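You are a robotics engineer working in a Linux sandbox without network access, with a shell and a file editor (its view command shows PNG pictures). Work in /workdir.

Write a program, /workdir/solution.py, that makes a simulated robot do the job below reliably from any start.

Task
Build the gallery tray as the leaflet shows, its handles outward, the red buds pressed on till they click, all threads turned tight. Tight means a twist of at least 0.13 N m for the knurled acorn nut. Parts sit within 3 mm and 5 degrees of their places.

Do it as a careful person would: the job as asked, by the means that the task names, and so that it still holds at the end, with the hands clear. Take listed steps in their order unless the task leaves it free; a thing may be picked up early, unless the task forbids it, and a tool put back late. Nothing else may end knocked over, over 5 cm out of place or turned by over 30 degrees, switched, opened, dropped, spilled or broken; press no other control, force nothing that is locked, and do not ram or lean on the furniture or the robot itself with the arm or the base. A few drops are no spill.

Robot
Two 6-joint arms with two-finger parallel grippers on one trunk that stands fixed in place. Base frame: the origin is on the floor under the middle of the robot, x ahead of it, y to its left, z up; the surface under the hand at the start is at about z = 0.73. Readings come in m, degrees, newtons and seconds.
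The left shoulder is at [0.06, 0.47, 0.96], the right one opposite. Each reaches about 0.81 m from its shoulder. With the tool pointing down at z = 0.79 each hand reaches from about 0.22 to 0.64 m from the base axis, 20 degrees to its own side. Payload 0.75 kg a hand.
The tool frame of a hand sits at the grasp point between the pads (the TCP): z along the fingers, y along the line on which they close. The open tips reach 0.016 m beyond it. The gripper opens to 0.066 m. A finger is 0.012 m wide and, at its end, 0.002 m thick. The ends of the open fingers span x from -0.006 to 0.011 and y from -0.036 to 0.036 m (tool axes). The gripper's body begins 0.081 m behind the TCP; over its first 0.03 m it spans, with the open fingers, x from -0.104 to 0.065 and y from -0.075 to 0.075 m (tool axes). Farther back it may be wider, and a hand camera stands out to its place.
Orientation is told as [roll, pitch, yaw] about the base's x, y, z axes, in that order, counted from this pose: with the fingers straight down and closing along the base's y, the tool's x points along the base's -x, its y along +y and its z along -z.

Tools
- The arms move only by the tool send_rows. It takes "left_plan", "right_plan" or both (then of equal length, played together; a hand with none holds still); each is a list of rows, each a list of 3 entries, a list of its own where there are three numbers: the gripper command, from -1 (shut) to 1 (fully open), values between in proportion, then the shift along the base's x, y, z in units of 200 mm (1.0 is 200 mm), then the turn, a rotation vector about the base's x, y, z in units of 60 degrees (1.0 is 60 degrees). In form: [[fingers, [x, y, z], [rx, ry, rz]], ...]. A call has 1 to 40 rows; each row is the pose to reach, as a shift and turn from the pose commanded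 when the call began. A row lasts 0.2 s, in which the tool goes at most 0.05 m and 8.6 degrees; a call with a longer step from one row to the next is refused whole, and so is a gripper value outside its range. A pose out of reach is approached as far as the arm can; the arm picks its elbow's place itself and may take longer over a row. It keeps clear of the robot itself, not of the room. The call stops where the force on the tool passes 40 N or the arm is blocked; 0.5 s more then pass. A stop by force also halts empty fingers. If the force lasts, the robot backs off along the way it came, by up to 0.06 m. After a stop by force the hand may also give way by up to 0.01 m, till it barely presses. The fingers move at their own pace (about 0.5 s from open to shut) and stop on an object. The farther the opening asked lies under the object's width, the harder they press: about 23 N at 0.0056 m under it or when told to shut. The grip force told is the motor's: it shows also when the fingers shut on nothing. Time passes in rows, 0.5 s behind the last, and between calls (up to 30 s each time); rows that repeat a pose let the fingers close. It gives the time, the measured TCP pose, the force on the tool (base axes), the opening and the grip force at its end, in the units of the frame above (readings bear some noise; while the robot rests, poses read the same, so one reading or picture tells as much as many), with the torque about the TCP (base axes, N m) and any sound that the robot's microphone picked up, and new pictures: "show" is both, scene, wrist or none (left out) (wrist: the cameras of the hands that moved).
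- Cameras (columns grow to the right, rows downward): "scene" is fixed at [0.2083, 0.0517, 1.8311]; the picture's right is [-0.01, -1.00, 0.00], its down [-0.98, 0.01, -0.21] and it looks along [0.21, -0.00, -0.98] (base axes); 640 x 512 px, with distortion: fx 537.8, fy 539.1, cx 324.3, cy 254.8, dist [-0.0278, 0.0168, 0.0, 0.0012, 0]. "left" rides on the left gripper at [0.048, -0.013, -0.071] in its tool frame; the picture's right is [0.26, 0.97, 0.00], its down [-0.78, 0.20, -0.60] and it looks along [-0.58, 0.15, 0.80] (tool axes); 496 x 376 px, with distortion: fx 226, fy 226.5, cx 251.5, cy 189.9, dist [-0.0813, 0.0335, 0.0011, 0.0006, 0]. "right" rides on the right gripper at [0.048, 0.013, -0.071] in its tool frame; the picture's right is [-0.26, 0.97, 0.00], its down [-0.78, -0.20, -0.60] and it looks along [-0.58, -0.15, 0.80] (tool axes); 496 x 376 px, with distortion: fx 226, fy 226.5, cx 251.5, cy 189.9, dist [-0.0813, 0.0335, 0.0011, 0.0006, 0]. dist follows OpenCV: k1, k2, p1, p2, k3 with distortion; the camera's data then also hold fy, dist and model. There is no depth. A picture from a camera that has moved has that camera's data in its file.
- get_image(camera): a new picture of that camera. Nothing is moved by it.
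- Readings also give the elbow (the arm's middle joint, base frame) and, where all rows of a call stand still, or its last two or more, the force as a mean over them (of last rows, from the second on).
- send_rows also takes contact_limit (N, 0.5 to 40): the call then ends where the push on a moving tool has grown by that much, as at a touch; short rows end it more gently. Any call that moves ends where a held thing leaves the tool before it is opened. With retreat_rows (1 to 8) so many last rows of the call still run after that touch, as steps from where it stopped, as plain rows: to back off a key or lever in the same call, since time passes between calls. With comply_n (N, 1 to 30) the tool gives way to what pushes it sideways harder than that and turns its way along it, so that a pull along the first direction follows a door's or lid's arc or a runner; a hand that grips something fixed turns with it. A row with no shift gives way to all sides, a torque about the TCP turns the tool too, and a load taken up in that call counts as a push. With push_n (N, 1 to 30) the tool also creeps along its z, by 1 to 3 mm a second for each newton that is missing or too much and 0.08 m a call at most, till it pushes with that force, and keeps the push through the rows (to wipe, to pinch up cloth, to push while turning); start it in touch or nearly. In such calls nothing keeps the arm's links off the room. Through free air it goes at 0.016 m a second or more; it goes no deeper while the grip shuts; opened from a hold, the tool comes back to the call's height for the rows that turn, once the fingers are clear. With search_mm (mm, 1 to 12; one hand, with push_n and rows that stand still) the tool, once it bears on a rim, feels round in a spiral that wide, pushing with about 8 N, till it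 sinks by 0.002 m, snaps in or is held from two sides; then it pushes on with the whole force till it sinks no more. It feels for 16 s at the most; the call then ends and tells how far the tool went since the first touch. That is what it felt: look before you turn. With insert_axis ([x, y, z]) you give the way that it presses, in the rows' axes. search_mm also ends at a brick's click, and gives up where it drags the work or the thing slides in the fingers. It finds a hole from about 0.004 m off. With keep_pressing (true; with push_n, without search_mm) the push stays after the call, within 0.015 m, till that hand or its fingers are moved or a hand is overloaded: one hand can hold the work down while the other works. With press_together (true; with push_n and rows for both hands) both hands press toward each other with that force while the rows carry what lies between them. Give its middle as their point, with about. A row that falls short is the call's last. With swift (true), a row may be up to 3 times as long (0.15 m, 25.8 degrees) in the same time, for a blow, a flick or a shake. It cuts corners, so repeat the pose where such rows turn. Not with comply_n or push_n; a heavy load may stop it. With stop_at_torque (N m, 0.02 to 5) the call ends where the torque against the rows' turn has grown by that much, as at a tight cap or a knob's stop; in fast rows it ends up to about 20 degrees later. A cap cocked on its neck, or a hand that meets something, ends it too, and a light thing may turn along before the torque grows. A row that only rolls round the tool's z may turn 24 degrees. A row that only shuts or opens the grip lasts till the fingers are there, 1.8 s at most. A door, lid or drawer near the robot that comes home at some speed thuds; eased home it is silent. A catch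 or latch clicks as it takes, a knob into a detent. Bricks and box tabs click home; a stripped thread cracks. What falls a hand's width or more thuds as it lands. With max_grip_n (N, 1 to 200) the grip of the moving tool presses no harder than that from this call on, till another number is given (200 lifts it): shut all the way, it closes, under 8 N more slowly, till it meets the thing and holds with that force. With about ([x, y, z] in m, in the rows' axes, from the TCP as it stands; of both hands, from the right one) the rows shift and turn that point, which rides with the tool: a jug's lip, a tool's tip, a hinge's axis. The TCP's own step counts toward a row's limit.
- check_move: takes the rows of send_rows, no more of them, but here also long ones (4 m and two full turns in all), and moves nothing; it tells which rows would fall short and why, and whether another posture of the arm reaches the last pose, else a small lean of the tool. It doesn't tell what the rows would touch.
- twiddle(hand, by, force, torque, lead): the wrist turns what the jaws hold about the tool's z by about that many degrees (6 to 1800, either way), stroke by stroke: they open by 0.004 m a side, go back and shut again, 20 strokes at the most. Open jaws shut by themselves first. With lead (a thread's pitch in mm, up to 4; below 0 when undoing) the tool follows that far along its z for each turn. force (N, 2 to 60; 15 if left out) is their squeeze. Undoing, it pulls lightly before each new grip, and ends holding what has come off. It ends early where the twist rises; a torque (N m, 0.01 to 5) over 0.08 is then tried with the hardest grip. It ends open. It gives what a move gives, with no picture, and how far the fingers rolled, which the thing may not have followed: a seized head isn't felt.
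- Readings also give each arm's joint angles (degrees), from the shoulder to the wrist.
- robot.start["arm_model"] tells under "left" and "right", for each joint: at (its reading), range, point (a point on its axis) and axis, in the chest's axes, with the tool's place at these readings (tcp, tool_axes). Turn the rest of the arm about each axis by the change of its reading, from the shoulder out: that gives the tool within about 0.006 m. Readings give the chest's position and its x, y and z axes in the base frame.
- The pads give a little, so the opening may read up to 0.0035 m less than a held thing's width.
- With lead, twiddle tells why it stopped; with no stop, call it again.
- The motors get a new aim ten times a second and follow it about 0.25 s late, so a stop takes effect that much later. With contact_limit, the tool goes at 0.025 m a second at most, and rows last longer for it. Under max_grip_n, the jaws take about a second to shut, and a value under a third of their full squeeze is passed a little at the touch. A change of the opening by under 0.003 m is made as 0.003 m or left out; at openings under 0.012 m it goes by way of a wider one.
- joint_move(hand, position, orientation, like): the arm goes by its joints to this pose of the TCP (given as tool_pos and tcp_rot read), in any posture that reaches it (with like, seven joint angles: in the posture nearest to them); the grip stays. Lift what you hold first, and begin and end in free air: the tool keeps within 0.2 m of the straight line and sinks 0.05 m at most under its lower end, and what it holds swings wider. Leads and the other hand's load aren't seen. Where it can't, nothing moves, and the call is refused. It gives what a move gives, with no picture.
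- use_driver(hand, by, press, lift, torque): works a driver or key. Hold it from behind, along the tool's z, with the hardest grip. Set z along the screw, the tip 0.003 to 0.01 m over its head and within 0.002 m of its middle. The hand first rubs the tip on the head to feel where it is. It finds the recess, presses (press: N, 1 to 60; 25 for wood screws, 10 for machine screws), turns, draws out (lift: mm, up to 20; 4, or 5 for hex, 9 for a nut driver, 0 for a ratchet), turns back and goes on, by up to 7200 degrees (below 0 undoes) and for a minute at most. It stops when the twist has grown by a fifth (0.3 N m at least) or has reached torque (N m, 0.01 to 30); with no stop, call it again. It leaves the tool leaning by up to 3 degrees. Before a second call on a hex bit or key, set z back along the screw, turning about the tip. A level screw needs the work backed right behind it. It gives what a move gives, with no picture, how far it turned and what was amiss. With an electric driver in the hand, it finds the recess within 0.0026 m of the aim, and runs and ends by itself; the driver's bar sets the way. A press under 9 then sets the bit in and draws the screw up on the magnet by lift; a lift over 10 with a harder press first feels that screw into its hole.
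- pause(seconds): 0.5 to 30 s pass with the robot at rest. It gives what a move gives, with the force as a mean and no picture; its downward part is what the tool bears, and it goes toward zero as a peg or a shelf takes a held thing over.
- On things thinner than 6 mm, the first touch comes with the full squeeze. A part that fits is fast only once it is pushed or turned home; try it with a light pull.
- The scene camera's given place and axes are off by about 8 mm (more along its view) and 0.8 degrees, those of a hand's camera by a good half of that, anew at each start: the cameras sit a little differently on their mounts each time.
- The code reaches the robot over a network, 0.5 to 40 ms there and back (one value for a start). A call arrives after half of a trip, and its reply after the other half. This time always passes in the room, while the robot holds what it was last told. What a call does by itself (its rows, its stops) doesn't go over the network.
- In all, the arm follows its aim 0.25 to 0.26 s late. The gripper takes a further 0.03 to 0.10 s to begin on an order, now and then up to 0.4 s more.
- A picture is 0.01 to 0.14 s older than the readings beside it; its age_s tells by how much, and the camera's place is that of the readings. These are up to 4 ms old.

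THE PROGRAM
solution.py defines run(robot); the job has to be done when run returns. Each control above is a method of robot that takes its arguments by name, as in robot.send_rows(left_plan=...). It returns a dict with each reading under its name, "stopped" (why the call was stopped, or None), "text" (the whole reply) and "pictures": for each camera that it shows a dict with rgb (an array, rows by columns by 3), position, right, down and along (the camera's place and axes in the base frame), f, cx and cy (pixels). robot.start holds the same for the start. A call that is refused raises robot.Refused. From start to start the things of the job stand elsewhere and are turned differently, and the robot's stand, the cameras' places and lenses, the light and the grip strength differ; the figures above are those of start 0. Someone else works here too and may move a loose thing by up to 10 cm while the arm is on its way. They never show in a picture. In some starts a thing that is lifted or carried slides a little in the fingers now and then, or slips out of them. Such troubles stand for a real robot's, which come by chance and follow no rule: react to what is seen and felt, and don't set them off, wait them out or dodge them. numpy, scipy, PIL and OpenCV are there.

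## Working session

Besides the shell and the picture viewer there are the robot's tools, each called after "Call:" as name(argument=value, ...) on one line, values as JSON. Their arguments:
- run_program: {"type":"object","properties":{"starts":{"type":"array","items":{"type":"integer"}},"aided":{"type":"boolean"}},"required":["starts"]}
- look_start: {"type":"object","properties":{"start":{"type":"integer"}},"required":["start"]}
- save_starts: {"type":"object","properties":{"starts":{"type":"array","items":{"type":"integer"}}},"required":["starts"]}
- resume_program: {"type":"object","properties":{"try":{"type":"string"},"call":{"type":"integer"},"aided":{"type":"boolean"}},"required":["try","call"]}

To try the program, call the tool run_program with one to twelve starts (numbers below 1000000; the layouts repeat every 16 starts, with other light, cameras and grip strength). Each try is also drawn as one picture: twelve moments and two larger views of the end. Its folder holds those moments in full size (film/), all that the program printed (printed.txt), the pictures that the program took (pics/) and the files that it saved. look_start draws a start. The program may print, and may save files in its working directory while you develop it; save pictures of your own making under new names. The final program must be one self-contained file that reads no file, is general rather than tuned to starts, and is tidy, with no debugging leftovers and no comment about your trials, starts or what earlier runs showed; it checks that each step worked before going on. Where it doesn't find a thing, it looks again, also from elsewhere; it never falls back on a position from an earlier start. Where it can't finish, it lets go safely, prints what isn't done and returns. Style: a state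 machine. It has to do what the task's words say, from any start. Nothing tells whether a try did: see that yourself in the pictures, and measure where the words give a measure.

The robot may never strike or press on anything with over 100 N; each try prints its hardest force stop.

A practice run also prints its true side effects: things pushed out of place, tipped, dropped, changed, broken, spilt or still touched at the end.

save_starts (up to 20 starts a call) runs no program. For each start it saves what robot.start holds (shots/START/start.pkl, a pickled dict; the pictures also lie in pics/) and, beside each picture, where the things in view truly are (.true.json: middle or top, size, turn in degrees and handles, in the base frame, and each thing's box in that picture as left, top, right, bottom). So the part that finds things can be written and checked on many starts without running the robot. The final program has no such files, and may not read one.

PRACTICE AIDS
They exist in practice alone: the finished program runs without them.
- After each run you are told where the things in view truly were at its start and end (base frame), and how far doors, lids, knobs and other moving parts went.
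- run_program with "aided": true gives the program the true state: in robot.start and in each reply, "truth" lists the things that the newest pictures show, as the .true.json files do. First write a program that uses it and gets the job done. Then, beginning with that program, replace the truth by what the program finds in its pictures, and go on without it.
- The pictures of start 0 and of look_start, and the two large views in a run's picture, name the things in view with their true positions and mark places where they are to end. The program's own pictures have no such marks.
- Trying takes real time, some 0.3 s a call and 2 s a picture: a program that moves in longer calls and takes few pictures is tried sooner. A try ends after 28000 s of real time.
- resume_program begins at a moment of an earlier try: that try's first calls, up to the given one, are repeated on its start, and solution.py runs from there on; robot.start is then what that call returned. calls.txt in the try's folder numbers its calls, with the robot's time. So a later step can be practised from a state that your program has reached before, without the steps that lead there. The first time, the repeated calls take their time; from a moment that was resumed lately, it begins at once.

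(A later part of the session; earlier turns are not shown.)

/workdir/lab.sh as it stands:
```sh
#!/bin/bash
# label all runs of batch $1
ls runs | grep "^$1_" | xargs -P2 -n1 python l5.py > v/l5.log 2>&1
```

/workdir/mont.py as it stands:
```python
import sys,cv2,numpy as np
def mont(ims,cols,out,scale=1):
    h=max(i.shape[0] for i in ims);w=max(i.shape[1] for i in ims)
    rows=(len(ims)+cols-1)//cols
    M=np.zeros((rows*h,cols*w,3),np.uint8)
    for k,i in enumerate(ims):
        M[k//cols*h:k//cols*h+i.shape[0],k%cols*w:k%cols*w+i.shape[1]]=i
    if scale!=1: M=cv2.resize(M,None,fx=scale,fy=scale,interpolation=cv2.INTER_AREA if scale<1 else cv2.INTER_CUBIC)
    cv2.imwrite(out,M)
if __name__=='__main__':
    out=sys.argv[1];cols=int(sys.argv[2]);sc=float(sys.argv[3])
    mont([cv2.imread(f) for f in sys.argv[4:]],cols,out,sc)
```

```bash
cd /workdir; ./tt 037_start37 588 700 170 | grep "=====\|roll\|!!\|feel_in ->\|leave\|wiggle" | grep -v "roll -" | cut -c1-100;  ./tt 037_start37 696 872 190 | cut -c1-190
```

```text
 588 844.3 ===== nut
 616 888.5 wiggle miss [-0. -1.9 -1.6]
 616 888.5 feel_in -> False
 626 898.8 feel_in -> True
 627 902.3 roll 320 q6 -163 twist 0.101 op 16.6 [465.1 491. 832.2]
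 640 919.4 roll 328 q6 -163 twist 0.130 op 17.2 [465.7 491.3 832.5]
 648 932.0 roll 327 q6 -163 twist 0.103 op 17.5 [465.9 491.4 832.3]
 658 946.2 roll 328 q6 -163 twist 0.091 op 17.8 [465.7 491.3 831.8]
 668 961.0 roll 327 q6 -163 twist 0.107 op 17.2 [466.9 492.1 831.2]
 676 973.6 roll 328 q6 -163 twist 0.095 op 17.2 [466.3 491.6 831.9]
 686 986.6 roll 137 q6 26 twist 0.061 op 17.2 [465.6 491.2 832.5]
 687 987.6 roll 12 q6 15 twist 0.072 op 17.2 [465.5 491.4 832.4]
 688 988.5 roll 12 q6 3 twist 0.123 op 17.2 [465.6 491.6 832.3]
 689 989.5 roll 12 q6 -9 twist 0.068 op 17.0 [465.6 491.7 832.2]
 690 990.4 roll 12 q6 -21 twist 0.079 op 17.2 [466. 492.1 832.2]
 691 991.3 roll 12 q6 -33 twist 0.087 op 17.2 [466.1 492.2 832.1]
 692 992.2 roll 12 q6 -45 twist 0.115 op 17.2 [466.2 492.3 832.1]
 693 993.1 roll 12 q6 -57 twist 0.084 op 17.2 [466.3 492.3 832. ]
 694 994.0 roll 12 q6 -69 twist 0.122 op 17.2 [466.5 492.4 831.9]
 695 994.9 roll 12 q6 -81 twist 0.106 op 17.2 [466.5 492.2 831.9]
 696 995.8 roll 12 q6 -93 twist 0.126 op 17.2 [466.6 492.1 831.9]
 697 996.8 roll 12 q6 -105 twist 0.145 op 17.2 [466.7 491.9 831.8]
 698 997.7 roll 12 q6 -117 twist 0.257 op 17.2 [466.8 492.1 831.7]
 699 998.4 roll 5 q6 -122 twist 0.228 op 17.3 [467. 492.6 831.6]
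 700 999.3 roll 5 q6 -127 twist 0.203 op 17.4 [467.4 493.3 831.4]
 696 995.8 roll 12 q6 -93 twist 0.126 op 17.2 [466.6 492.1 831.9]
 697 996.8 roll 12 q6 -105 twist 0.145 op 17.2 [466.7 491.9 831.8]
 698 997.7 roll 12 q6 -117 twist 0.257 op 17.2 [466.8 492.1 831.7]
 699 998.4 roll 5 q6 -122 twist 0.228 op 17.3 [467. 492.6 831.6]
 700 999.3 roll 5 q6 -127 twist 0.203 op 17.4 [467.4 493.3 831.4]
 701 1000.0 roll 5 q6 -132 twist 0.251 op 17.5 [467.7 493.7 831.6]
 701 1000.0 leave [seat-nut[112 45]]
 702 1001.2 fingers [0.0245] -> 24.4
 703 1002.7 go l 1 [466.9 493.6 870.5] miss [1.3 0. -0.3] [-0. 0. -0.1] op24.4 Fz-4
 704 1002.7 look l 704 plat:0.40/157X rail:0.71/427 fram:0.52/33 | frame[-0.6 -0.1 0.1]t0/0
 704 1002.7 ===== nut
 704 1002.7 ===== rosette
 704 1002.7 grasp [rosette@[369 373 740],[left]]
 705 1006.2 go l 2 [367.4 369.5 782.3] miss [-0.9 -0.5 0.2] [-0.1 -0.1 -0.1] op37.4 Fz2
 706 1006.2 look l 706 plat:0.93/79 rail:0.58/87 | 
 707 1007.8 go l 1 [367.4 369.5 762.3] miss [0.4 0.5 -0.4] [-0. -0.5 0.2] op37.4 Fz3
 708 1008.7 line_up 0.6 [-0.4 -0.4 0. ] h4.2
 709 1009.8 sink 757.3 miss -0.3 off [-0.4 -0.1 -0.3] op37.4 Fz1
 710 1010.7 fingers [] -> 22.6
 710 1010.7 mount [[seat-rosette[0 72],seat-rosette[0 -72]]]
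 710 1010.7 engage []
 711 1013.8 go l 3 [434.1 376.5 860.7] miss [-0.1 1. 0.1] [0. 0.1 0. ] op22.6 Fz2
 712 1013.8 look l 712 plat:0.69/168 rail:0.69/186 fram:0.63/16 hand:0.05/55X balu:0.48/29X rose*:0.93/99 | frame[0.3 1.1 -0.5]t0/0 rosette[-1.6 -0. -0.8]t2/0
 713 1015.4 go l 1 [434.9 379. 844.6] miss [-1.5 -1.3 -0.1] [-0.1 -0.1 -0.1] op22.6 Fz2
 714 1015.4 look l 714 plat:0.87/152 rail:0.49/118X hand:0.39/52X balu:0.39/36X/s23 rose*:0.76/99 | rosette[-0.6 0.3 -0.3]t1/2
 714 1015.4 slip_on [0]
 715 1017.0 go l 1 [434.7 372. 837.4] miss [1.2 -0.7 -1. ] [0. -0. 0.2] op22.6 Fz-1
 715 1017.0 line_up 0.4 [0.2 -0.4 0. ] h3.0
 716 1018.5 sink 826.4 miss 6.7 off [0.8 -1.1 -0.3] op21.5 Fz15
 717 1024.2 wiggle miss [-1.7 -1.7 -0.7]
 717 1024.2 slip_on -> False
 718 1025.5 go l 1 [433. 370.3 844.6] miss [0.1 0.8 0.2] [0.1 0.1 -0.1] T op21.5 Fz-4
 719 1026.7 go l 1 [434.6 372. 861.4] miss [0.6 0.8 -0.2] [0.1 0.1 0.1] op21.5 Fz-4
 720 1026.7 look l 720 plat:0.70/171 rail:0.50/194X/s19 fram:0.12/9X balu:0.06/25X balu:0.41/30X/s18 rose*:0.89/91 | frame[0.1 -4.4 0.2]t0/0 rosette[-0.9 -0.9 -2.4]t12/13
 721 1028.5 go l 1 [436.2 375.3 845.6] miss [0.1 0.7 0.7] [-0. -0. -0.] op21.5 Fz0
 722 1028.5 look l 722 plat:0.59/149 rail:0.53/175X/s47 fram:0.27/9X balu:0.23/34X balu:0.07/18X rose*:0.86/91 | frame[0.1 -4.7 0.1]t0/0 rosette[-0.9 -0.4 -1. ]t4/5
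 722 1028.5 SETBACK the rosette has turned in the fingers
 723 1030.1 go l 1 [435.3 375.7 870.6] miss [0.5 0.2 0.4] [-0. -0.1 -0.1] op21.5 Fz-4
 723 1030.1 put_down [left]
 724 1033.2 go l 2 [369.9 355.9 779.7] miss [-1. 0.4 0.5] [-0.1 0.1 -0.1] op21.5 Fz2
 725 1033.2 add baluster@[441 379 764] t5
 725 1033.2 look l 725 plat:1.00/62 rail:0.75/52/s20 fram:0.00/7X hand:0.33/45X balu:0.10/60X rose*:0.93/93 | frame[0.2 -4.3 0.1]t0/0 rosette[-0. -0.9 -1.2]t0/1
 726 1035.0 go l 1 [369.7 356. 761.6] miss [0.1 -0.8 0. ] [0. 0.1 -0.3] op21.5 Fz2
 727 1036.5 go l 1 [369.7 356. 755.6] miss [-0.7 -0. 1.7] [0.1 -0.1 -0.4] T op21.5 Fz7
 728 1037.4 fingers [0.0315] -> 30.3
 729 1039.0 go l 1 [366.6 356. 792.3] miss [0.7 -1.3 0.5] [-0.1 -0.2 0.2] op31.5 Fz-4
 730 1039.7 fingers [0.0385] -> 38.5
 731 1041.6 go l 1 [367.9 354.7 863.4] miss [0.2 -0.4 -0.5] [-0.1 -0.2 0.1] op38.5 Fz-3
 731 1041.6 ===== rosette
 731 1041.6 grasp [rosette@[369 356 740],[left]]
 732 1043.3 go l 1 [370.5 352.2 782.3] miss [1.1 0.2 0.7] [0. -0.2 0. ] op38.5 Fz3
 733 1043.3 look l 733 plat:0.82/190/s15 rail:0.76/108/s15 hand:0.09/17X balu:0.27/17X balu:0.32/24X | 
 734 1044.9 go l 1 [369.9 352.6 762.3] miss [-1.6 1.4 0.2] [0.2 0.3 0.5] op38.5 Fz2
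 736 1046.7 line_up 0.4 [-0.4 0.2 0. ] h4.6
 737 1047.8 sink 757.3 miss 0.3 off [0.2 0.1 0.3] op38.5 Fz3
 738 1048.7 fingers [] -> 22.7
 738 1048.7 mount [[seat-rosette[0 72],seat-rosette[0 -72]]]
 738 1048.7 engage []
 739 1051.8 go l 3 [438.2 373.8 860.8] miss [-0.3 0.7 -0.4] [-0. 0. 0.1] op22.7 Fz2
 740 1051.8 look l 740 plat:0.79/102 rail:0.81/282 fram:0.18/23X rose*:0.00/95X | frame[0.2 0.2 -0.3]t0/0 rosette[-0.1 0.5 -0.5]t0/0
 741 1053.5 go l 1 [438.3 377.5 844.8] miss [-0. 1. -0.9] [0.1 0.3 -0.1] op22.7 Fz1
 742 1053.5 look l 742 plat:0.85/93 rail:0.78/243/s16 fram:0.07/15X rose*:0.09/90X | frame[0.3 0.2 -0.2]t0/0 rosette[-0.1 0.4 -0.5]t0/1
 742 1053.5 slip_on [0]
 743 1054.9 go l 1 [438.2 377.5 836.8] miss [0.5 -0.4 -0.4] [-0.1 0.3 0.2] op22.7 Fz2
 743 1054.9 line_up 0.8 [-0.8 -0.1 0. ] h3.6
 744 1056.4 sink 825.8 miss 1.1 off [-0.5 0.4 -5.9] op22.7 Fz1
 744 1056.4 slip_on -> True
 744 1056.4 engage -> True
 744 1056.4 push_home []
 745 1057.3 go l 1 [438.2 377.5 823.2] miss [0.6 0.4 0.1] [0. -0.2 -0. ] T op22.7 Fz-2
 746 1058.5 go l 1 [438.2 377.5 816.7] miss [0.6 0.6 3.3] [0.1 -0.3 -0.2] T op22.7 Fz11
 747 1059.2 attach [rosette@[438 381 803],seat-rosette[0 72]]
 747 1059.2 leave [seat-rosette[0 72]]
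 748 1060.4 fingers [0.0297] -> 29.8
 749 1061.7 go l 1 [438.9 378.5 848.6] miss [1.6 -0.1 0.5] [0.1 -0.2 -0. ] op29.8 Fz-5
 750 1061.7 look l 750 plat:0.79/98 rail:0.75/277 fram:0.64/22 rose:0.02/79X | frame[1.2 0.2 -0.1]t0/0
 750 1061.7 forget [rosette@[438 381 802]]
 750 1061.7 SETBACK the rosette is not on its stud
 751 1062.9 fingers [0.0368] -> 36.8
 752 1064.6 go l 1 [440.7 378.6 901. ] miss [2.1 0. -0.7] [0.1 -0.2 0.1] op36.8 Fz-3
 752 1064.6 ===== rosette
 753 1066.2 go l 1 [431.7 368. 893.5] miss [-0.5 0.3 0.9] [-0.1 0. -0.3] op65.8 Fz-0
 754 1066.2 look l 754 plat:0.62/144 rail:0.83/399 fram:0.35/23X | frame[0.6 0.3 0.1]t0/0
 755 1068.0 go l 1 [423.3 478.4 893.5] miss [-2.4 0.7 -0.6] [-0. 0.1 -0.1] op65.8 Fz-0
 756 1068.0 look l 756 plat:0.70/188 rail:0.62/366 fram:0.18/32X nut:0.43/40X | frame[0.7 0.2 0.1]t0/0
 757 1070.5 go l 1 [560. 302.6 893.5] miss [-1.4 -2.4 2.4] [-0. 0. -0.] op65.8 Fz-1
 758 1070.5 look l 758 plat:1.00/116 rail:0.70/256/s19 fram:0.16/17X | frame[0.6 0.2 0.1]t0/0
 759 1073.5 go l 1 [283.8 413.3 893.5] miss [-0.5 2.3 -0.3] [-0. -0.1 0.3] op65.8 Fz-2
 760 1073.5 look l 760 fing*:0.42/55X plat:0.87/197 rail:0.75/232 fram:0.11/7X hand:0.00/43X nut:0.44/20X | frame[0.5 0.2 0.1]t0/0
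 761 1076.9 go l 1 [370.3 145.4 893.5] miss [-0.6 -1.7 -0.2] [0. -0.1 0. ] op65.8 Fz-1
 762 1076.9 add rosette@[324 -46 740] t2
 762 1076.9 look l 762 | 
 762 1076.9 grasp [rosette@[324 -45 740],[left]]
 763 1081.3 go l 2 [320.4 -43.2 782.3] miss [-0.1 1.2 0.3] [0.1 -0. -0.3] op36.8 Fz1
 764 1081.3 look l 764 bud:0.24/28X | 
 765 1082.9 go l 1 [320.5 -42.8 762.3] miss [1.4 2.3 -1.5] [0.4 0. 0.1] op36.8 Fz3
 766 1083.8 line_up 0.7 [-0.2 -0.7 0. ] h3.3
 768 1085.8 sink 757.3 miss 0.9 off [1. -2.6 0.9] op36.8 Fz2
 769 1086.7 fingers [] -> 22.5
 769 1086.7 mount [[seat-rosette[0 72],seat-rosette[0 -72]]]
 769 1086.7 engage []
 770 1092.5 go l 3 [580.8 375.2 860. ] miss [0. -0.7 -0.1] [-0.2 -0.2 -0.1] op22.5 Fz2
 771 1092.5 look l 771 plat:0.87/117 rail:0.82/179/s18 fram:0.41/12X rose*:0.63/96 | frame[0.5 0.1 0.1]t0/0 rosette[-0.8 -0.3 -1.1]t5/1
 772 1094.1 go l 1 [580.5 374.2 844. ] miss [0. -0.6 -0.8] [-0.1 0. -0.1] op22.5 Fz2
 773 1094.1 look l 773 plat:0.86/104 rail:0.97/146/s17 fram:0.61/10 rose*:0.55/96 | frame[0.5 0.1 0.1]t0/0 rosette[-0.9 -0.6 -2.1]t2/3
 773 1094.1 slip_on [0]
 774 1095.5 go l 1 [580.4 374.4 836.3] miss [1.2 -1. 1.1] [-0.2 -0.1 -0.1] op22.5 Fz-2
 776 1097.3 line_up 0.8 [0.8 0.3 0. ] h5.1
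 777 1099.0 sink 825.3 miss 1.7 off [-0.3 -0.1 -5.3] op22.5 Fz1
 777 1099.0 slip_on -> True
 777 1099.0 engage -> True
 777 1099.0 push_home []
 778 1099.9 go l 1 [580.4 374.4 822.7] miss [0.2 -1.2 -0.1] [-0.1 0.1 -0.1] T op22.5 Fz-3
 779 1101.1 go l 1 [580.4 374.4 816.2] miss [-0.5 -0.7 1.6] [0.1 0.2 0. ] T op22.4 Fz6
 780 1101.8 attach [rosette@[581 377 801],seat-rosette[0 -72]]
 780 1101.8 leave [seat-rosette[0 -72]]
 781 1102.7 fingers [0.0294] -> 29.4
 782 1104.0 go l 1 [579.6 374.1 846.4] miss [0.9 0.3 -1.5] [0.1 -0. -0. ] op29.4 Fz-4
 783 1104.0 look l 783 plat:0.90/152 rail:0.82/162 fram:0.80/20 | frame[0.5 0.1 0.1]t0/0
 783 1104.0 ===== rosette
 784 1106.9 go l 2 [431.7 368. 893.5] miss [0. -1.9 -1.3] [0. 0.3 -0.4] op66.0 Fz0
 785 1106.9 look l 785 plat:0.60/146 rail:0.77/379 fram:0.06/20X rose:0.48/54X | frame[0.5 0.2 0.1]t0/0
 786 1108.8 go l 1 [423.4 478.4 893.5] miss [-1.4 0.5 1. ] [0.2 -0.3 -0.1] op66.0 Fz-1
 787 1108.8 look l 787 plat:0.73/186 rail:0.64/361 fram:0.32/32X nut:0.43/40X | frame[0.5 0.1 0.1]t0/0
 788 1111.6 go l 1 [560. 302.6 893.5] miss [-0.7 0.2 -2. ] [-0.3 0.3 -0.2] op66.0 Fz1
 789 1111.6 look l 789 plat:0.98/118 rail:0.65/230 fram:0.15/14X rose:0.28/42X | frame[0.5 0.1 0.1]t0/0
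 790 1114.6 go l 1 [283.8 413.3 893.5] miss [1.9 1.2 -0.4] [0. 0. 0.1] op66.0 Fz-1
 791 1114.6 look l 791 fing*:0.50/55X plat:0.90/199 rail:0.75/237 fram:0.22/7X hand:0.00/45X | frame[0.4 0.1 0.1]t0/0
 792 1118.2 go l 1 [373.8 142. 893.5] miss [-1.9 -0.2 2.8] [0.2 0. 0.1] op66.0 Fz-1
 793 1118.2 look l 793 | 
 795 1126.2 go l 1 [305.3 518.6 873.8] miss [0.3 -1.1 0.8] [-0.2 -0.2 0.1] op66.0 Fz-1
 796 1126.2 look l 796 plat:0.91/70 rail:0.74/65 hand:0.21/24X balu:0.40/17X | 
 797 1130.6 go l 1 [627.6 432.3 885.4] miss [-0.2 0.3 0.2] [0.3 -0. -0.1] op66.0 Fz0
 798 1130.6 look l 798 plat:0.75/256/s18 rail:0.65/456 fram:0.39/19X rose:0.00/20X | frame[0.4 0.1 0.1]t0/0
 799 1134.0 go l 1 [503.5 533.6 873.8] miss [0. -2.1 -1. ] [-0.1 0.2 0.3] op66.0 Fz1
 800 1134.0 look l 800 plat:0.00/25X rail:0.57/66 | 
 801 1137.4 go l 1 [286.5 210.6 893.5] miss [0. 0.1 1.3] [0.3 -0.2 -0. ] op66.0 Fz-0
 802 1137.4 look l 802 fing*:0.40/54X plat:0.95/247 rail:0.86/298 fram:0.30/21X | frame[0.4 0.1 0.1]t0/0
 803 1143.4 go l 1 [636.5 504.4 885.4] miss [-0.9 1.3 -1.3] [-0.1 -0.1 0.1] op66.0 Fz-1
 804 1143.4 look l 804 plat:0.83/125 rail:0.71/199 fram:0.00/7X | frame[0.2 0.2 0. ]t0/0
 805 1146.8 go l 1 [570.2 150.9 885.4] miss [-1.4 0. -2.1] [-0. 0.3 -0.1] op66.0 Fz-2
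 806 1146.8 look l 806 plat:1.00/76 rail:0.91/93 fram:0.25/17X hand:0.32/51X | frame[0.2 -0. 0.1]t0/0
 807 1149.4 go l 1 [367.8 -7.3 893.5] miss [1.8 -1.5 0.3] [-0.2 -0.1 -0.3] op66.0 Fz-1
 808 1149.4 look l 808 | 
 810 1152.2 joint_move left None [0.5334, 0.0375, 0.883] [0.8, 23.1, 167.9]
 810 1152.2 go l 1 [526.3 30.4 885.4] miss [3.2 1.9 0.9] [0. 0. 0.3] op66.0 Fz0
 811 1152.2 look l 811 | 
 813 1159.7 go l 1 [310. 460. 950.] miss [-0.1 -0.7 0.9] [0. 0.1 0.1] op66.0 Fz1
 815 1162.6 look r 815 | 
 817 1166.2 look r 817 | 
 819 1169.1 look r 819 | 
 821 1171.3 look r 821 | 
 823 1176.8 look r 823 | 
 825 1178.5 look r 825 | 
 828 1186.6 look r 828 fing*:0.32/51X | 
 830 1192.3 look r 830 | 
 832 1200.6 go l 1 [468.8 356.5 887.8] miss [-1. -0.2 -1.4] [-0. -0.1 -0.2] op66.0 Fz-0
 833 1200.6 add rosette@[398 408 744] t22
 833 1200.6 look l 833 plat:0.37/27X rail:0.83/340 fram:0.14/20X hand:0.10/33X | frame[0.2 0.2 0. ]t0/0
 833 1200.6 transfer [[rosette@[398 408 745]]]
 833 1200.6 grasp [rosette@[398 408 745],[left,right]]
 834 1205.6 go l 2 [391.6 413.2 782.5] miss [-2.5 1.7 1.2] [-0. 0.1 -0.2] op30.9 Fz2
 835 1205.6 forget [rosette@[398 408 745]]
 835 1205.6 look l 835 plat:0.92/138 rail:0.82/84 rose:0.00/88X | 
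 835 1205.6 SETBACK the rosette is not where it was
 836 1206.6 fingers [0.0379] -> 38.0
 837 1208.5 go l 1 [388.9 414.8 853. ] miss [1.9 -0.2 -0.1] [-0.1 -0.3 0.1] op38.0 Fz-3
 837 1208.5 ===== rosette
 838 1211.4 go l 2 [406.2 430.6 893.5] miss [0.9 -1.5 -0.9] [-0. 0.1 -0.4] op66.0 Fz-0
 839 1211.4 forget [baluster@[438 380 765]]
 839 1211.4 add rosette@[444 377 769] t17
 839 1211.4 look l 839 plat:0.96/84 rail:0.65/173 fram:0.00/6X hand:0.00/34X | frame[0.3 0.1 0. ]t0/0
 839 1211.4 transfer [[rosette@[444 377 769]]]
 839 1211.4 grasp [rosette@[444 377 769],[left,right]]
 840 1214.4 go l 2 [443. 380.8 811.3] miss [-0.2 0.3 -0.7] [-0.2 0.1 0.2] op37.1 Fz2
 841 1214.4 look l 841 plat:0.52/95 rail:0.69/261/s15 fram:0.00/20X hand:0.00/23X rose:0.00/41X | frame[0.3 0.2 0. ]t0/0
 842 1216.5 go l 1 [444.7 375.7 879. ] miss [0.8 0.3 0.8] [0. -0.2 -0. ] op66.0 Fz-3
 843 1216.5 add rosette@[432 395 770] t22
 843 1216.5 look l 843 plat:0.81/181 rail:0.77/352/s17 fram:0.00/9X rose:0.03/27X | frame[-0.6 -0.7 0.3]t0/0
 844 1218.9 go l 1 [443.1 380.8 811.3] miss [0.8 0.7 0.1] [-0.2 0.1 0.4] op37.1 Fz2
 845 1218.9 add rosette@[428 404 768] t23
 845 1218.9 look l 845 plat:0.51/87/s17 rail:0.61/262 fram:0.00/19X hand:0.00/22X rose:0.00/43X | frame[-0.3 -0.4 0.1]t0/0
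 846 1222.7 go l 2 [455.7 418.8 869.6] miss [0.3 2.2 -0.4] [0.2 -0.1 0.1] op66.0 Fz0
 847 1222.7 look l 847 plat:0.62/152 rail:0.56/356 fram:0.00/8X rose:0.20/55X rose:0.00/21X | frame[-0.2 -0.4 0.2]t0/0
 848 1226.6 go l 1 [426.1 374. 879.1] miss [-0.7 -1.2 0.5] [-0. 0.2 0.1] op66.0 Fz-1
 849 1226.6 forget [rosette@[424 395 779]]
 849 1226.6 forget [rosette@[428 404 768]]
 849 1226.6 look l 849 plat:0.88/302 rail:0.80/556/s18 fram:0.17/20X hand:0.08/24X hand:0.00/20X rose:0.15/38X rose:0.00/34X rose:0.00/40X rose:0.00/38X | frame[-0.3 -0.5 0.2]t0/0
 849 1226.6 SETBACK there is no way to take the rosette
 850 1227.8 fingers [0.066] -> 66.0
 851 1229.1 go l 1 [425.5 372.7 899.9] miss [0.4 0.1 0.1] [0.1 0.1 -0.1] op66.0 Fz-4
 851 1229.1 ===== rosette
 851 1229.1 transfer [[rosette@[426 373 770]]]
 851 1229.1 grasp [rosette@[426 373 770],[left,right]]
 853 1233.8 joint_move left None [0.4347, 0.3781, 0.8186] [0.7, 13.6, 56.8]
 853 1233.8 go l 2 [431.3 379.8 810.3] miss [2.8 -0.5 6.7] [-0.3 -1. -0. ] op36.7 Fz14
 854 1233.8 add rosette@[449 396 769] t22
 854 1233.8 forget [rosette@[449 396 771]]
 854 1233.8 add rosette@[439 397 769] t23
 854 1233.8 look l 854 plat:0.73/87 rail:0.60/285 fram:0.32/14X nut:0.35/32X rose:0.00/48X | frame[-0.1 -0.3 0.1]t0/0
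 855 1237.7 go l 2 [428.1 373.4 879.1] miss [-0.7 -1.2 0.6] [-0. -0.1 0. ] op65.8 Fz-1
 856 1237.7 look l 856 plat:0.82/159 rail:0.69/180 fram:0.00/10X hand:0.20/19X rose:0.00/23X | frame[0. -0.2 0.1]t0/0
 857 1241.9 go l 2 [431.5 379.9 810.3] miss [2.8 -1.2 5.9] [-0.5 -0.8 -0.2] op36.7 Fz14
 858 1241.9 forget [rosette@[439 397 769]]
 858 1241.9 add rosette@[447 396 768] t22
 858 1241.9 look l 858 plat:0.73/87 rail:0.65/271 fram:0.20/12X rose:0.00/46X | frame[0.1 -0.1 0.1]t0/0
 859 1245.1 go l 2 [439.2 416.5 869.7] miss [-1.6 1.9 -3.2] [0.4 0.6 -0. ] op65.7 Fz2
 860 1245.1 look l 860 plat:0.95/173 rail:0.68/233/s17 fram:0.00/9X rose:0.00/33X | frame[0. -0.2 0.1]t0/0
 861 1248.4 go l 2 [433.4 374.7 878.3] miss [-0.7 -0.6 -1.4] [0.1 0.2 -0.1] op65.7 Fz-2
 862 1248.4 look l 862 plat:0.81/174 rail:0.74/190 fram:0.61/8 hand:0.32/25X | frame[0.1 -0.1 0.1]t0/0
 862 1248.4 SETBACK there is no way to take the rosette
 863 1249.6 fingers [0.066] -> 65.7
 864 1250.9 go l 1 [432.5 373.5 900.1] miss [0.8 -0.3 -1.5] [0.1 0.3 -0. ] op65.7 Fz-3
 864 1250.9 ===== rosette
 864 1250.9 transfer [[rosette@[435 375 769],rosette@[437 398 768]]]
 864 1250.9 grasp [rosette@[437 398 768],[left,right]]
 865 1254.0 go l 2 [436.6 397.6 810.6] miss [-0.2 0.7 -0.4] [-0.4 0. 0.4] op36.7 Fz2
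 866 1254.0 look l 866 plat:0.67/82 rail:0.58/193 fram:0.26/22X hand:0.26/28X balu:0.26/23X balu:0.35/16X rose:0.00/15X | frame[0.1 -0.1 0.1]t0/0
 867 1256.0 go l 1 [437.9 405.1 881.2] miss [1.7 1.6 0.6] [0.1 -0.4 0.1] op65.7 Fz-3
 868 1256.0 look l 868 plat:0.67/153 rail:0.62/291 fram:0.00/6X hand:0.41/43X balu:0.00/16X | frame[0.1 -0. 0.1]t0/0
 869 1260.7 go l 1 [436.1 405.7 881.2] miss [-1.6 0.8 -0.1] [0. 0.2 0. ] op65.7 Fz-2
 870 1260.7 add rosette@[454 377 769] t22
 870 1260.7 look l 870 plat:0.87/314 rail:0.78/568 fram:0.16/35X rose:0.47/41X rose:0.00/25X rose:0.00/18X | frame[0.1 -0.1 0. ]t0/0
 870 1260.7 SETBACK there is no way to take the rosette
 871 1262.0 fingers [0.066] -> 65.7
 872 1263.3 go l 1 [434.7 406.8 900.4] miss [-0.6 -0.1 -1.8] [0. 0.3 -0. ] op65.7 Fz-4
```

```bash
cd /workdir; cat sv.py; rm -f v/m.png; M=c Z=0.75 C=4 python sv.py 037_start37 714 720 740 750 833 839; ls -la v/m.png
```

```text
"""sv.py run n... : snapshots with the believed outlines, and the CNN's labels"""
from dev import *
import mont,glob,types
PAL=np.array([[0,0,0],[60,60,60],[0,90,0],[255,220,150],[160,120,60],[255,0,255],[120,40,40],[255,140,0],[255,255,0],[150,150,0],[180,220,255],[70,100,160],[0,200,200],[0,0,255],[255,255,255],[255,170,200],[150,70,120],[0,255,0],[0,140,90],[200,255,120],[255,0,0],[130,0,60],[90,0,160]],'u1')
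_r={}
def load(f):
    d=pickle.load(open(f,'rb'));v=object.__new__(View);v.focal,v.centre,v.lens,v.size=d['focal'],d['centre'],d['lens'],np.array([496,376]);v.R=np.eye(3);k=tuple(v.focal)
    if k not in _r:
        if len(_r)>4: _r.clear()
        y,x=np.mgrid[:376,:496];_r[k]=v.rays(np.c_[x.ravel(),y.ravel()])
    v.all=_r[k];v.R,v.eye=d['R'],d['eye'];v.rgb=cv2.imread(f[:-3]+'png')[...,::-1].copy();v.d=d;v.T=[(t['kind'],t['R'],t['p']) for t in d['things']];return v
def edges(rgb,L,s=1):
    im=cv2.resize(rgb,None,fx=s,fy=s,interpolation=cv2.INTER_CUBIC);L=cv2.resize(L,None,fx=s,fy=s,interpolation=0);e=np.zeros(L.shape,bool);e[1:]|=L[1:]!=L[:-1];e[:,1:]|=L[:,1:]!=L[:,:-1]
    im[e]=(im[e]*.4+np.array([0,255,255])*.6).astype('u1');return im
if __name__=='__main__':
    run=sys.argv[1];mode=os.environ.get('M','oc');ims=[];seg=Segmenter();z=int(os.environ.get('Z',1))
    for n in sys.argv[2:]:
        r,n=n.split(':') if ':' in n else (run,n)
        v=load(f'runs/{r}/snap/{int(n):04d}.pkl');L=cast(v.T,v.eye,v.all@v.R.T)[1].reshape(376,496).astype('u1')
        for m in mode:
            im=edges(v.rgb,L,z) if m=='o' else cv2.resize(v.rgb,None,fx=z,fy=z,interpolation=cv2.INTER_CUBIC) if m=='r' else PAL[cv2.resize(seg(v.rgb),None,fx=2*z,fy=2*z).argmax(2)]
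            if 'C' in os.environ: a,b,c,d=[int(x)*z for x in os.environ['C'].split(',')];im=im[b:d,a:c]
            im=im[...,::-1].copy();cv2.putText(im,n,(3,14),0,.5,(255,255,255));ims.append(im)
    mont.mont(ims,int(os.environ.get('W',4 if len(mode)==2 else 3)),'v/m.png')Traceback (most recent call last):
  File "/workdir/sv.py", line 16, in <module>
    run=sys.argv[1];mode=os.environ.get('M','oc');ims=[];seg=Segmenter();z=int(os.environ.get('Z',1))
                                                                           ~~~^^^^^^^^^^^^^^^^^^^^^^^
ValueError: invalid literal for int() with base 10: '0.75'
ls: cannot access 'v/m.png': No such file or directory
```

```bash
cd /workdir; cat l5.py; cat src/c_view.py
```

```text
"""l5.py run... : label the snapshots of runs -> ds/"""
import os;os.environ['OMP_NUM_THREADS']=os.environ['OPENBLAS_NUM_THREADS']='1'
from l4 import *
import core,types
cv2.setNumThreads(0)
KIND={'cast foot frame':'frame','chased oblong plate':'plate','baluster':'baluster','gallery rail':'rail','scroll handle':'handle','rosette':'rosette','knurled acorn nut':'nut','enamel bud':'bud'}
MID={k:(core.CLOUDS[k].min(0)+core.CLOUDS[k].max(0))/2 for k in core.COUNT}
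def mid(t): return t['p']+t['R']@MID[t['kind']]
def cam(f,d,he):
    c=object.__new__(g0.Cam);c.R,c.c,c.f,c.pp,c.d=d['R'].copy(),d['eye'].copy(),d['focal'],d['centre'],d['lens'];c.rgb=cv2.imread(f[:-3]+'png')[...,::-1].copy()
    c.he,c.name=he,d['side'];c.st={c.name+'_opening':d['opening']};c.fm=fmask(c);return c
def rigid(c,T,idx,Ls,sp,sr,pivot,extra=None):
    """move T[idx] together; returns T, score"""
    T=list(T);x0=np.zeros(6);pr=np.r_[[1/sp]*3,[1/sr]*3]**2;score=0
    for Lw in Ls:
        S=[(Pl@T[i][1].T+T[i][2],n) for i,Pl,n,k,K in samples(M,c,T,idx,c.fm if extra is None else extra) if len(Pl)]
        if sum(len(s[0]) for s in S)<8: return T,0
        Pw,n=(np.concatenate(a) for a in zip(*S));off,w=match(c,Pw,n,Lw);g=grad(c,Pw,n);J=np.c_[g,np.cross(Pw-pivot,g)];x=np.zeros(6)
        for _ in range(3): ww=w/(1+((off-J@x)/(.3*Lw))**2);x=np.linalg.solve(J.T@(J*ww[:,None])*.5+np.diag(pr),J.T@(ww*off)*.5-pr*x0)
        x0+=x;score=np.mean(w*(abs(off-J@x)<.7))
        for i in idx: k,R,p=T[i];T[i]=(k,turn(x[3:])@R,pivot+turn(x[3:])@(p-pivot)+x[:3])
    return T,score
def blob(c,centre,r):
    ray=(allrays(c)@c.R.T);to=centre-c.c;along=ray@to;return ((to@to-along**2<r*r)&(along>0)).reshape(376,496)
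def other_arm(c,side,joints,errors,opening):
    h=object.__new__(core.Hand);h.sign=-1 if side=='left' else 1;h.shoulder=np.array([.06,-h.sign*.47,.96]);h.joints,h.errors=joints,errors
    R,p=h.pose();pl=h.chain(joints+errors[:6])[3];out=np.zeros((376,496),'u1');inn=out.copy()
    def hull(m,P):
        Q=(P-c.c)@c.R;ok=(Q[:,2]>.03)&(np.hypot(Q[:,0],Q[:,1])<2.2*Q[:,2])
        if ok.sum()>2: cv2.fillConvexPoly(m,cv2.convexHull(c.pc(Q[ok]).astype('i4')),1)
    def box(lo,hi): return np.array([(x,y,z) for x in np.linspace(lo[0],hi[0],4) for y in np.linspace(lo[1],hi[1],4) for z in np.linspace(lo[2],hi[2],3)])*MM@R.T+p
    ball=unit(np.random.default_rng(0).normal(size=(40,3)));w=opening*500
    hull(out,box((-110,-80,-170),(95,80,-50)));hull(inn,box((-25,-35,-160),(25,35,-90)))
    for s in(1,-1):
        hull(out,np.r_[box((-6,s*(w-4),10),(14,s*(w+8),20)),box((-34,s*(w-4),-85),(36,s*(w+40),-30))])
    for a,b in zip([pl[0],pl[2],pl[4]],[pl[2],pl[4],pl[5]]):
        for t in np.linspace(0,1,6)[:-1]: seg=np.r_[a+(b-a)*t+0*ball,a+(b-a)*(t+.2)+0*ball];hull(out,seg+np.r_[ball,ball]*.075);hull(inn,seg+np.r_[ball,ball]*.015)
    return out>0,inn>0
def label_run(run,only=None):
    fs=sorted(glob.glob(f'runs/{run}/snap/*.pkl'));D=[pickle.load(open(f,'rb')) for f in fs];he={d['side']:d['he'] for d in D};err={d['side']:d['errors'] for d in D}
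    rows=pickle.load(open(f'runs/{run}/rows.pkl','rb')) if os.path.exists(f'runs/{run}/rows.pkl') else [];n=0;out=[]
    pool=[(d['n'],t) for d in D for t in d['things'] if t['kind'] in MID and t['parent'] not in('left','right') and (t['parent'] or t['fit'] and t['fit'][2] and t['fit'][0]>.6)]
    for j,(f,d) in enumerate(zip(fs,D)):
        name=f'{run}_{d["n"]}'
        if only and d['n'] not in only or not only and os.path.exists(f'ds/{name}.npy') or not d['truth']: continue
        c=cam(f,d,he[d['side']]);cur=[dict(t) for t in d['things'] if t['kind'] in MID];Ob=[dict(d['things'][0],ok=True)];blobs=[];boxes=[]
        for u in d['truth']:
            k=KIND.get(u['name']);ce=np.array(u['centre'])
            if not k: continue
            t=min((t for t in cur if t['kind']==k and 'ok' not in t),key=lambda t:norm(mid(t)-ce),default=None)
            if t and norm(mid(t)-ce)<(.012 if t['parent'] in he else .006): t['ok']=True;Ob.append(t);continue
            P=[(abs(m-d['n']),i) for i,(m,t) in enumerate(pool) if t['kind']==k and norm(mid(t)-ce)<.0045 and min(abs(core.tilt_of(t['R'])/DEG-x) for x in(u['tilt'],180-u['tilt']))<8 and (k in core.RADIUS or abs((core.heading(t['R'][:,0])/DEG-u['yaw']+45)%90-45)<3)]
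            if P: Ob.append(dict(pool[min(P)[1]][1],ok=True,fit=None))
            elif k in core.RADIUS or k=='handle': blobs.append((ce,.021 if k!='handle' else .068))
            else: blobs.append((ce,.175))
        for t in cur:
            if 'ok' in t: continue
            unlisted=t['kind'] in('bud','nut');t['ok']=unlisted and bool(t['parent'] or t['fit'] and t['fit'][0]>.5)
            if unlisted or not any(o['kind']==t['kind'] and norm(mid(o)-mid(t))<(.02 if t['kind'] in core.RADIUS else .1) for o in Ob): Ob.append(t)
        for m,t in pool:
            if t['kind'] in('bud','nut') and t['parent']!='frame' and m>d['n']-60 and not any(norm(mid(o)-mid(t))<.012 for o in Ob[1:]) and not any(norm(b[0]-mid(t))<.006 for b in blobs): blobs.append((mid(t),.016))
        prep(c);T=[(t['kind'],t['R'],t['p']) for t in Ob]+fing(c);held=[i for i,t in enumerate(Ob) if t['parent'] in he];fixed=[i for i in range(len(Ob)) if i not in held and Ob[i]['ok']]
        oth='right' if d['side']=='left' else 'left';r=[x for x in rows if x[0]<d['n']]
        arm=other_arm(c,oth,np.delete(r[-1][2][oth+'_joint angles'],2)*DEG,err.get(oth,np.zeros(15)),r[-1][2][oth+'_opening']) if r else None
        fm=c.fm.copy()
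        if arm: fm[arm[0]&(c.rgb.max(2)<110)]=1
        pivot=c.c+c.R[:,2]*.15;T,s0=rigid(c,T,fixed,(4,3,2),.0015,.008,pivot,fm)
        if s0<.25 and not held and not only: drop(c);continue
        tray=[i for i in fixed if Ob[i]['parent']=='frame' or Ob[i]['kind']=='frame']
        if len(tray)>1: T,_=rigid(c,T,tray,(3,2),.001,.006,T[tray[0]][2],fm)
        for i in held:
            starts=[T[i]];k=Ob[i]['kind']
            if Ob[i]['parent']==d['side']:
                for e in D[max(j-3,0):j+4]:
                    starts+=[(k,d['R']@e['R'].T@t['R'],d['eye']+d['R']@e['R'].T@(t['p']-e['eye'])) for t in e['things'] if e is not d and e['side']==d['side'] and t['id']==Ob[i]['id'] and t['parent']==d['side'] and t['fit'] and t['fit'][2]]
            pv=T[-1][2]+T[-1][1][:,2]*.012 if Ob[i]['parent']==d['side'] else mid(Ob[i]);C=[rigid(c,T[:i]+[s]+T[i+1:],[i],(4,3,2,1.5),.001,.04 if k in core.RADIUS else .015,pv,fm) for s in starts[:4]];T=max(C,key=lambda x:x[1])[0]
        keep=c.fm;c.fm=fm;T,q=tight(M,c,T,range(len(Ob)));c.fm=keep
        lim={'mat':.3,'plate':.3,'frame':.35,'baluster':.38,'rail':.42};good_tray=sum(q[i][0]*q[i][1] for i in tray if i in q)>.45*sum(q[i][1] for i in tray if i in q)>25
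        bad=[i for i,o in enumerate(Ob) if not o['ok'] or q.get(i,(1,0))[0]<lim.get(o['kind'],.45)*(.5 if i in tray and good_tray else 1)]
        L,W=finish(M,c,T,len(Ob),bad);own=(L==FINGER)
        rd=cv2.erode((red(c)&(c.rgb[...,0]>2*c.rgb[...,1].astype(int))&(L==MAT)).astype('u1'),np.ones((3,3)));L[(cv2.dilate(rd,np.ones((9,9)))>0)&~own&(L!=BUD_SIDE)]=255
        for ce,r in blobs: L[blob(c,ce,r)&~own]=255
        if arm:
            dark=cv2.erode(((c.rgb.max(2)<125)&(c.rgb.max(2).astype(int)-c.rgb.min(2)<14)).astype('u1'),np.ones((5,5)))>0
            L[arm[0]&~own]=255;L[arm[1]|arm[0]&dark&(W<0)]=FINGER
        out.append((name,c,L,' '.join(f'{Ob[i]["kind"][:4]}{"*"*(i in held)}:{q.get(i,(0,))[0]:.2f}' for i in range(len(Ob)) if i in q and(i in bad or i in held))))
        if not only: store(name,c,L);out=[];n+=1
    return out or n
if __name__=='__main__':
    if sys.argv[1]=='show':
        import mont,sv;ims=[]
        for a in sys.argv[2:]:
            run,ns=a.split(':')
            for name,c,L,txt in label_run(run,[int(x) for x in ns.split(',')]):
                im=sv.edges(c.rgb,L);im[L==255]=(im[L==255]*.6+np.array([100,0,100])).astype('u1');im=im[...,::-1].copy();cv2.putText(im,name[9:]+' '+txt,(3,14),0,.4,(255,255,255));ims.append(im)
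        mont.mont(ims,4,'v/m.png')
    else:
        for run in sys.argv[1:]: t=time.time();print(run,label_run(run),round(time.time()-t),flush=True)


# ---------------------------------------------------------------- pictures

class Segmenter:
    """A small U-net that scores every second pixel of a hand camera's picture for each class."""

    WIDTHS = (24, 40, 56, 72)
    DOWN_BLOCKS = (1, 1, 1, 3)
    UP_BLOCKS = (1, 2, 2)

    def __init__(self):
        widths, sizes = self.WIDTHS, [(4, 3, self.WIDTHS[0])]
        for stage, width in enumerate(widths):
            sizes += [(2, widths[stage - 1], width)] * (stage > 0) + [(3, width, width)] * self.DOWN_BLOCKS[stage]
        for stage in (2, 1, 0):
            sizes += [(1, widths[stage + 1], widths[stage])]
            sizes += [(3, widths[stage], widths[stage])] * self.UP_BLOCKS[stage]
        sizes += [(1, widths[0], 32), (1, 32, HOLE + 1)]
        data, at, self.layers = zlib.decompress(base64.b85decode(''.join(WEIGHTS.split()))), 0, []
        for size, inputs, outputs in sizes:
            scale, bias = np.frombuffer(data, '<f4', 2 * outputs, at).reshape(2, -1)
            steps = np.frombuffer(data, 'i1', size * size * inputs * outputs, at + 8 * outputs)
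            at += 8 * outputs + len(steps)
            self.layers.append((size, steps.reshape(-1, outputs) * scale, bias))

    def __call__(self, rgb):
        layers = iter(self.layers)

        def convolve(x, rectify=True):
            size, weights, bias = next(layers)
            stride = 2 - size % 2
            margin = (size - stride) // 2
            x = np.pad(np.maximum(x, 0) if rectify else x, ((margin, margin), (margin, margin), (0, 0)))
            windows = np.lib.stride_tricks.sliding_window_view(x, (size, size), (0, 1))[::stride, ::stride]
            rows = windows.transpose(0, 1, 3, 4, 2).reshape(-1, len(weights))
            return (rows @ weights + bias).reshape(*windows.shape[:2], -1)

        height, width = rgb.shape[:2]
        x = convolve(np.pad(rgb, ((0, -height % 16), (0, -width % 16), (0, 0)), 'edge').astype('f4') / 64 - 1.7, False)
        skips = []
        for stage, blocks in enumerate(self.DOWN_BLOCKS):
            if stage:
                x = convolve(x)
            for _ in range(blocks):
                x = x + convolve(x)
            skips.append(x)
        for stage in (2, 1, 0):
            x = convolve(x).repeat(2, 0).repeat(2, 1) + skips[stage]
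            for _ in range(self.UP_BLOCKS[stage]):
                x = x + convolve(x)
        return convolve(convolve(x))[:height // 2, :width // 2]


class Outline:
    """Points on the visible outline of a model, with the picture's normal outward and the class on either side.

    On a part's silhouette, all of its classes count as one, which is numbered after the others.
    """

    def __init__(self, points, normals, classes, beyond, weights):
        self.points, self.normals, self.classes, self.beyond, self.weights = points, normals, classes, beyond, weights


class View:
    """One picture of a hand camera as class maps of half its size. R and eye are the camera's believed pose."""

    def __init__(self, hand, picture, scores):
        self.hand, self.joints, self.opening = hand, hand.joints.copy(), hand.opening
        self.focal = np.array([picture['f'], picture.get('fy', picture['f'])])
        self.centre = np.array([picture['cx'], picture['cy']])
        self.lens = np.array(picture.get('dist', np.zeros(5)), float)
        self.size = np.array(picture['rgb'].shape[1::-1])
        scores = np.ascontiguousarray(scores.transpose(2, 0, 1))
        self.labels, top = scores.argmax(0), scores.max(0)
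        second = np.where(scores == top, -99, scores).max(0)
        margins = list(scores - np.where(scores == top, second, top))
        for kind in COUNT:
            own = np.isin(range(len(scores)), CLASSES[kind] + [HOLE] * (kind in RADIUS))
            margins.append(scores[own].max(0) - scores[~own].max(0))
        self.margins = np.concatenate(margins)
        self.chances = np.exp(np.maximum(scores - top, -30))
        self.chances /= self.chances.sum(0)
        self.R, self.eye = np.eye(3), np.zeros(3)

    def project(self, points):
        seen = (points - self.eye) @ self.R
        x, y = np.moveaxis(seen[..., :2] / np.maximum(seen[..., 2:], 1e-3), -1, 0)
        r2 = np.minimum(x * x + y * y, 4)
        k1, k2, p1, p2, _ = self.lens
        gain = 1 + r2 * (k1 + r2 * k2)
        return self.centre + self.focal * np.stack([x * gain + 2 * p1 * x * y + p2 * (r2 + 2 * x * x),
                                                    y * gain + 2 * p2 * x * y + p1 * (r2 + 2 * y * y)], -1)

    def rays(self, pixels):
        matrix = np.array([[self.focal[0], 0, self.centre[0]], [0, self.focal[1], self.centre[1]], [0, 0, 1]])
        flat = cv2.undistortPointsIter(np.asarray(pixels, float).reshape(-1, 1, 2), matrix, self.lens, None, None,
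                                       (cv2.TERM_CRITERIA_COUNT, 10, 0)).reshape(-1, 2)
        return unit(np.c_[flat, np.ones(len(flat))]) @ self.R.T

    def shows(self, points, border=3):
        pixels, ahead = self.project(points), (points - self.eye) @ self.R[:, 2]
        inside = ((pixels > border) & (pixels < self.size - 1 - border)).all(-1)
        return inside & (ahead > np.maximum(.02, .5 * np.linalg.norm(points - self.eye, axis=-1)))

    def label_at(self, pixels):
        cells = np.clip((pixels + .5) / 2, 0, self.size // 2 - 1).astype(int)
        return self.labels[cells[..., 1], cells[..., 0]]

    def misses(self, points):
        """Whether these points lie near and in plain view, above the gripper, with nothing there but the ground."""
        pixels = self.project(points)
        plain = self.shows(points) & (pixels[:, 1] < self.size[1] / 2) & (norm(points[0] - self.eye) < .28)
        return np.mean(plain & np.isin(self.label_at(pixels), (OTHER, MAT, FLOOR))) > .75

    def outline(self, model, others, reach):
        """The part of a model's outline that is in the picture, within reach (m) and hidden by nothing."""
        kind, R, p = model
        edges = [s.outline((self.eye - p) @ R) for s in SHAPES[kind]]
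        own = np.concatenate([s.points[e] for s, e in zip(SHAPES[kind], edges)])
        spans = np.concatenate([s.spans[e] for s, e in zip(SHAPES[kind], edges)])
        points = own @ R.T + p
        distance = np.linalg.norm(points - self.eye, axis=1)
        keep = self.shows(points) & (distance < reach)
        if kind.startswith('finger'):
            keep &= own[:, 2] > -12 * MM
        if keep.sum() < 6:
            return None
        own, points, distance = own[keep], points[keep], distance[keep]
        pixels = self.project(points)
        along = (self.project(points + spans[keep] @ R.T / 100) - pixels) * 100
        normals = unit(along[:, ::-1] * [1, -1])
        sides = np.stack([pixels - .5 * normals, pixels + .5 * normals], 1)
        far, classes, which = (a.reshape(-1, 2) for a in cast([model] + others, self.eye, self.rays(sides)))
        flip = (which[:, 1] == 0) & ((which[:, 0] != 0) | (classes[:, 0] == HOLE) | (far[:, 1] < far[:, 0] - 4 * MM))
        normals[flip], classes[flip], which[flip] = -normals[flip], classes[flip, ::-1], which[flip, ::-1]
        keep = (which[:, 0] == 0) & (classes[:, 0] != classes[:, 1]) & (far.min(1) > distance - 4 * MM)
        if not kind.startswith('finger'):
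            keep &= (self.label_at(pixels + 2 * normals) != FINGER) | (which[:, 1] == 0) | (classes[:, 1] == FINGER)
            keep &= self.label_at(pixels - 2 * normals) != FINGER
        if kind == 'mat':
            keep &= (self.label_at(pixels + 2 * normals) <= MAT) & (self.label_at(pixels - 2 * normals) <= MAT)
        weights = np.minimum(np.linalg.norm(along, axis=1) / 3, 1.5)
        if weights[keep].sum() < 5:
            return None
        inner = classes[:, 0]
        if kind in COUNT:
            inner = np.where(np.isin(classes, CLASSES[kind] + [HOLE]).all(1) | (inner == HOLE), inner,
                             HOLE + 1 + list(COUNT).index(kind))
        return Outline(own[keep], normals[keep], inner[keep], classes[keep, 1], weights[keep])

    def borders(self, pixels, outline, reach):
        """How far along each normal, within reach (pixels), the inner class ends; nan where it doesn't."""
        steps = np.arange(-np.ceil(reach.max()), np.ceil(reach.max()) + 1)
        probes = pixels[:, None] + steps[:, None] * outline.normals[:, None]
        cells = np.clip((probes - .5) / 2, 0, self.size // 2 - 1).astype('f4')
        cells[..., 1] += outline.classes[:, None] * len(self.labels)
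        margin = cv2.remap(self.margins, cells, None, cv2.INTER_LINEAR)
        ends = (margin[:, :-1] > 0) & (margin[:, 1:] <= 0)
        offsets = steps[:-1] + margin[:, :-1] / np.maximum(margin[:, :-1] - margin[:, 1:], 1e-6)
        offsets = np.where(ends & (abs(offsets) < reach[:, None]), offsets, np.inf)
        offsets = offsets[np.arange(len(pixels)), abs(offsets).argmin(1)]
        past = pixels + (np.nan_to_num(offsets, posinf=0) + 1.5)[:, None] * outline.normals
        beyond = self.label_at(past)
        covered = (beyond == FINGER) & (outline.beyond != FINGER) & (outline.classes != FINGER)
        covered |= (outline.classes == MAT) & (beyond != OTHER)
        return np.where(np.isfinite(offsets) & ~covered, offsets, np.nan)


class Fit:
    """A model moved, within its doubt (6 x 6), till its outline lies on the borders of the picture's classes.

    share is how much of the outline then agrees, present how much of it shows the model's classes at all,
    strain how far the move goes against the doubt; information and pull describe the measurement.
    """

    def __init__(self, view, model, doubt, others, reach=.5):
        kind, self.R, self.p = model
        self.shift, self.size, self.share, self.present, self.strain = np.zeros(6), 0., 0., 0., 0.
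        self.bare, self.taken = 0., False
        prior = np.diag([0.] * 6 + [1 / .2 ** 2] + [1 / .12 ** 2] * 2)
        prior[:6, :6] = np.linalg.inv(doubt)
        outline, moved = None, np.inf
        for stage in range(8):
            if moved > 1:
                outline, moved = view.outline((kind, self.R, self.p), others, reach), 0
            if outline is None:
                self.size = 0.
                return
            points = outline.points @ self.R.T + self.p
            pixels = view.project(points)
            slope = ((view.project(points + 1e-5 * np.eye(3)[:, None]) - pixels) * outline.normals).sum(-1).T / 1e-5
            J = np.c_[slope, np.cross(points - self.p, slope), np.ones(len(points)), outline.normals]
            spread = np.sqrt(((J[:, :6] @ doubt) * J[:, :6]).sum(1))
            close = max(1.3, .85 * MM * view.focal[0] / np.linalg.norm(points - view.eye, axis=1).mean())
            least = 1.2 + close
            search = np.maximum(np.minimum(3 * spread + 2, 60) * .55 ** stage, least)
            offsets = view.borders(pixels, outline, search)
            found, offsets, step = np.isfinite(offsets), np.nan_to_num(offsets), np.zeros(9)
            for _ in range(4):
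                miss = offsets - J @ step
                weights = found * outline.weights / (.16 * search) ** 2 / (1 + (miss / (.3 * search)) ** 2) / 2
                H, b = J.T @ (J * weights[:, None]), J.T @ (weights * offsets)
                step = np.linalg.solve(H + prior, b - prior[:, :6] @ self.shift)
            b += H[:, :6] @ self.shift
            self.shift += step[:6]
            self.p, self.R = model[2] + self.shift[:3], turn(self.shift[3:]) @ model[1]
            change = abs(J[:, :6] @ step[:6]).max()
            moved += change
            if search.max() <= least and change < .5:
                break
        self.size = outline.weights.sum()
        self.share = outline.weights @ (found & (abs(offsets - J @ step) < close)) / self.size
        inner = view.label_at(pixels - 1.5 * outline.normals)
        self.present = outline.weights @ np.isin(inner, CLASSES[kind] + [HOLE]) / self.size
        self.bare = outline.weights @ np.isin(inner, (OTHER, MAT)) / self.size
        self.strain = self.shift @ prior[:6, :6] @ self.shift
        blur = H[:6, 6:] @ np.linalg.inv((H + prior)[6:, 6:])
        H, b = H[:6, :6] - blur @ H[6:, :6], b[:6] - blur @ b[6:]
        floor = np.linalg.inv(np.eye(6) + H @ np.diag([(.08 * MM) ** 2] * 3 + [(.04 * DEG) ** 2] * 3))
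        self.information, self.pull = floor @ H, floor @ b
```

```bash
cd /workdir; rm -f v/m.png; M=oc W=4 C=60,0,440,300 python sv.py 037_start37 714 720 740 750 833 839; ls -la v/m.png; (./lab.sh 036; ./lab.sh 037; cat v/l5.log)
```

```text
-rw-r--r-- 1 agent agent 1150521 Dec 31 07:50 v/m.png
037_start37 67 17
```

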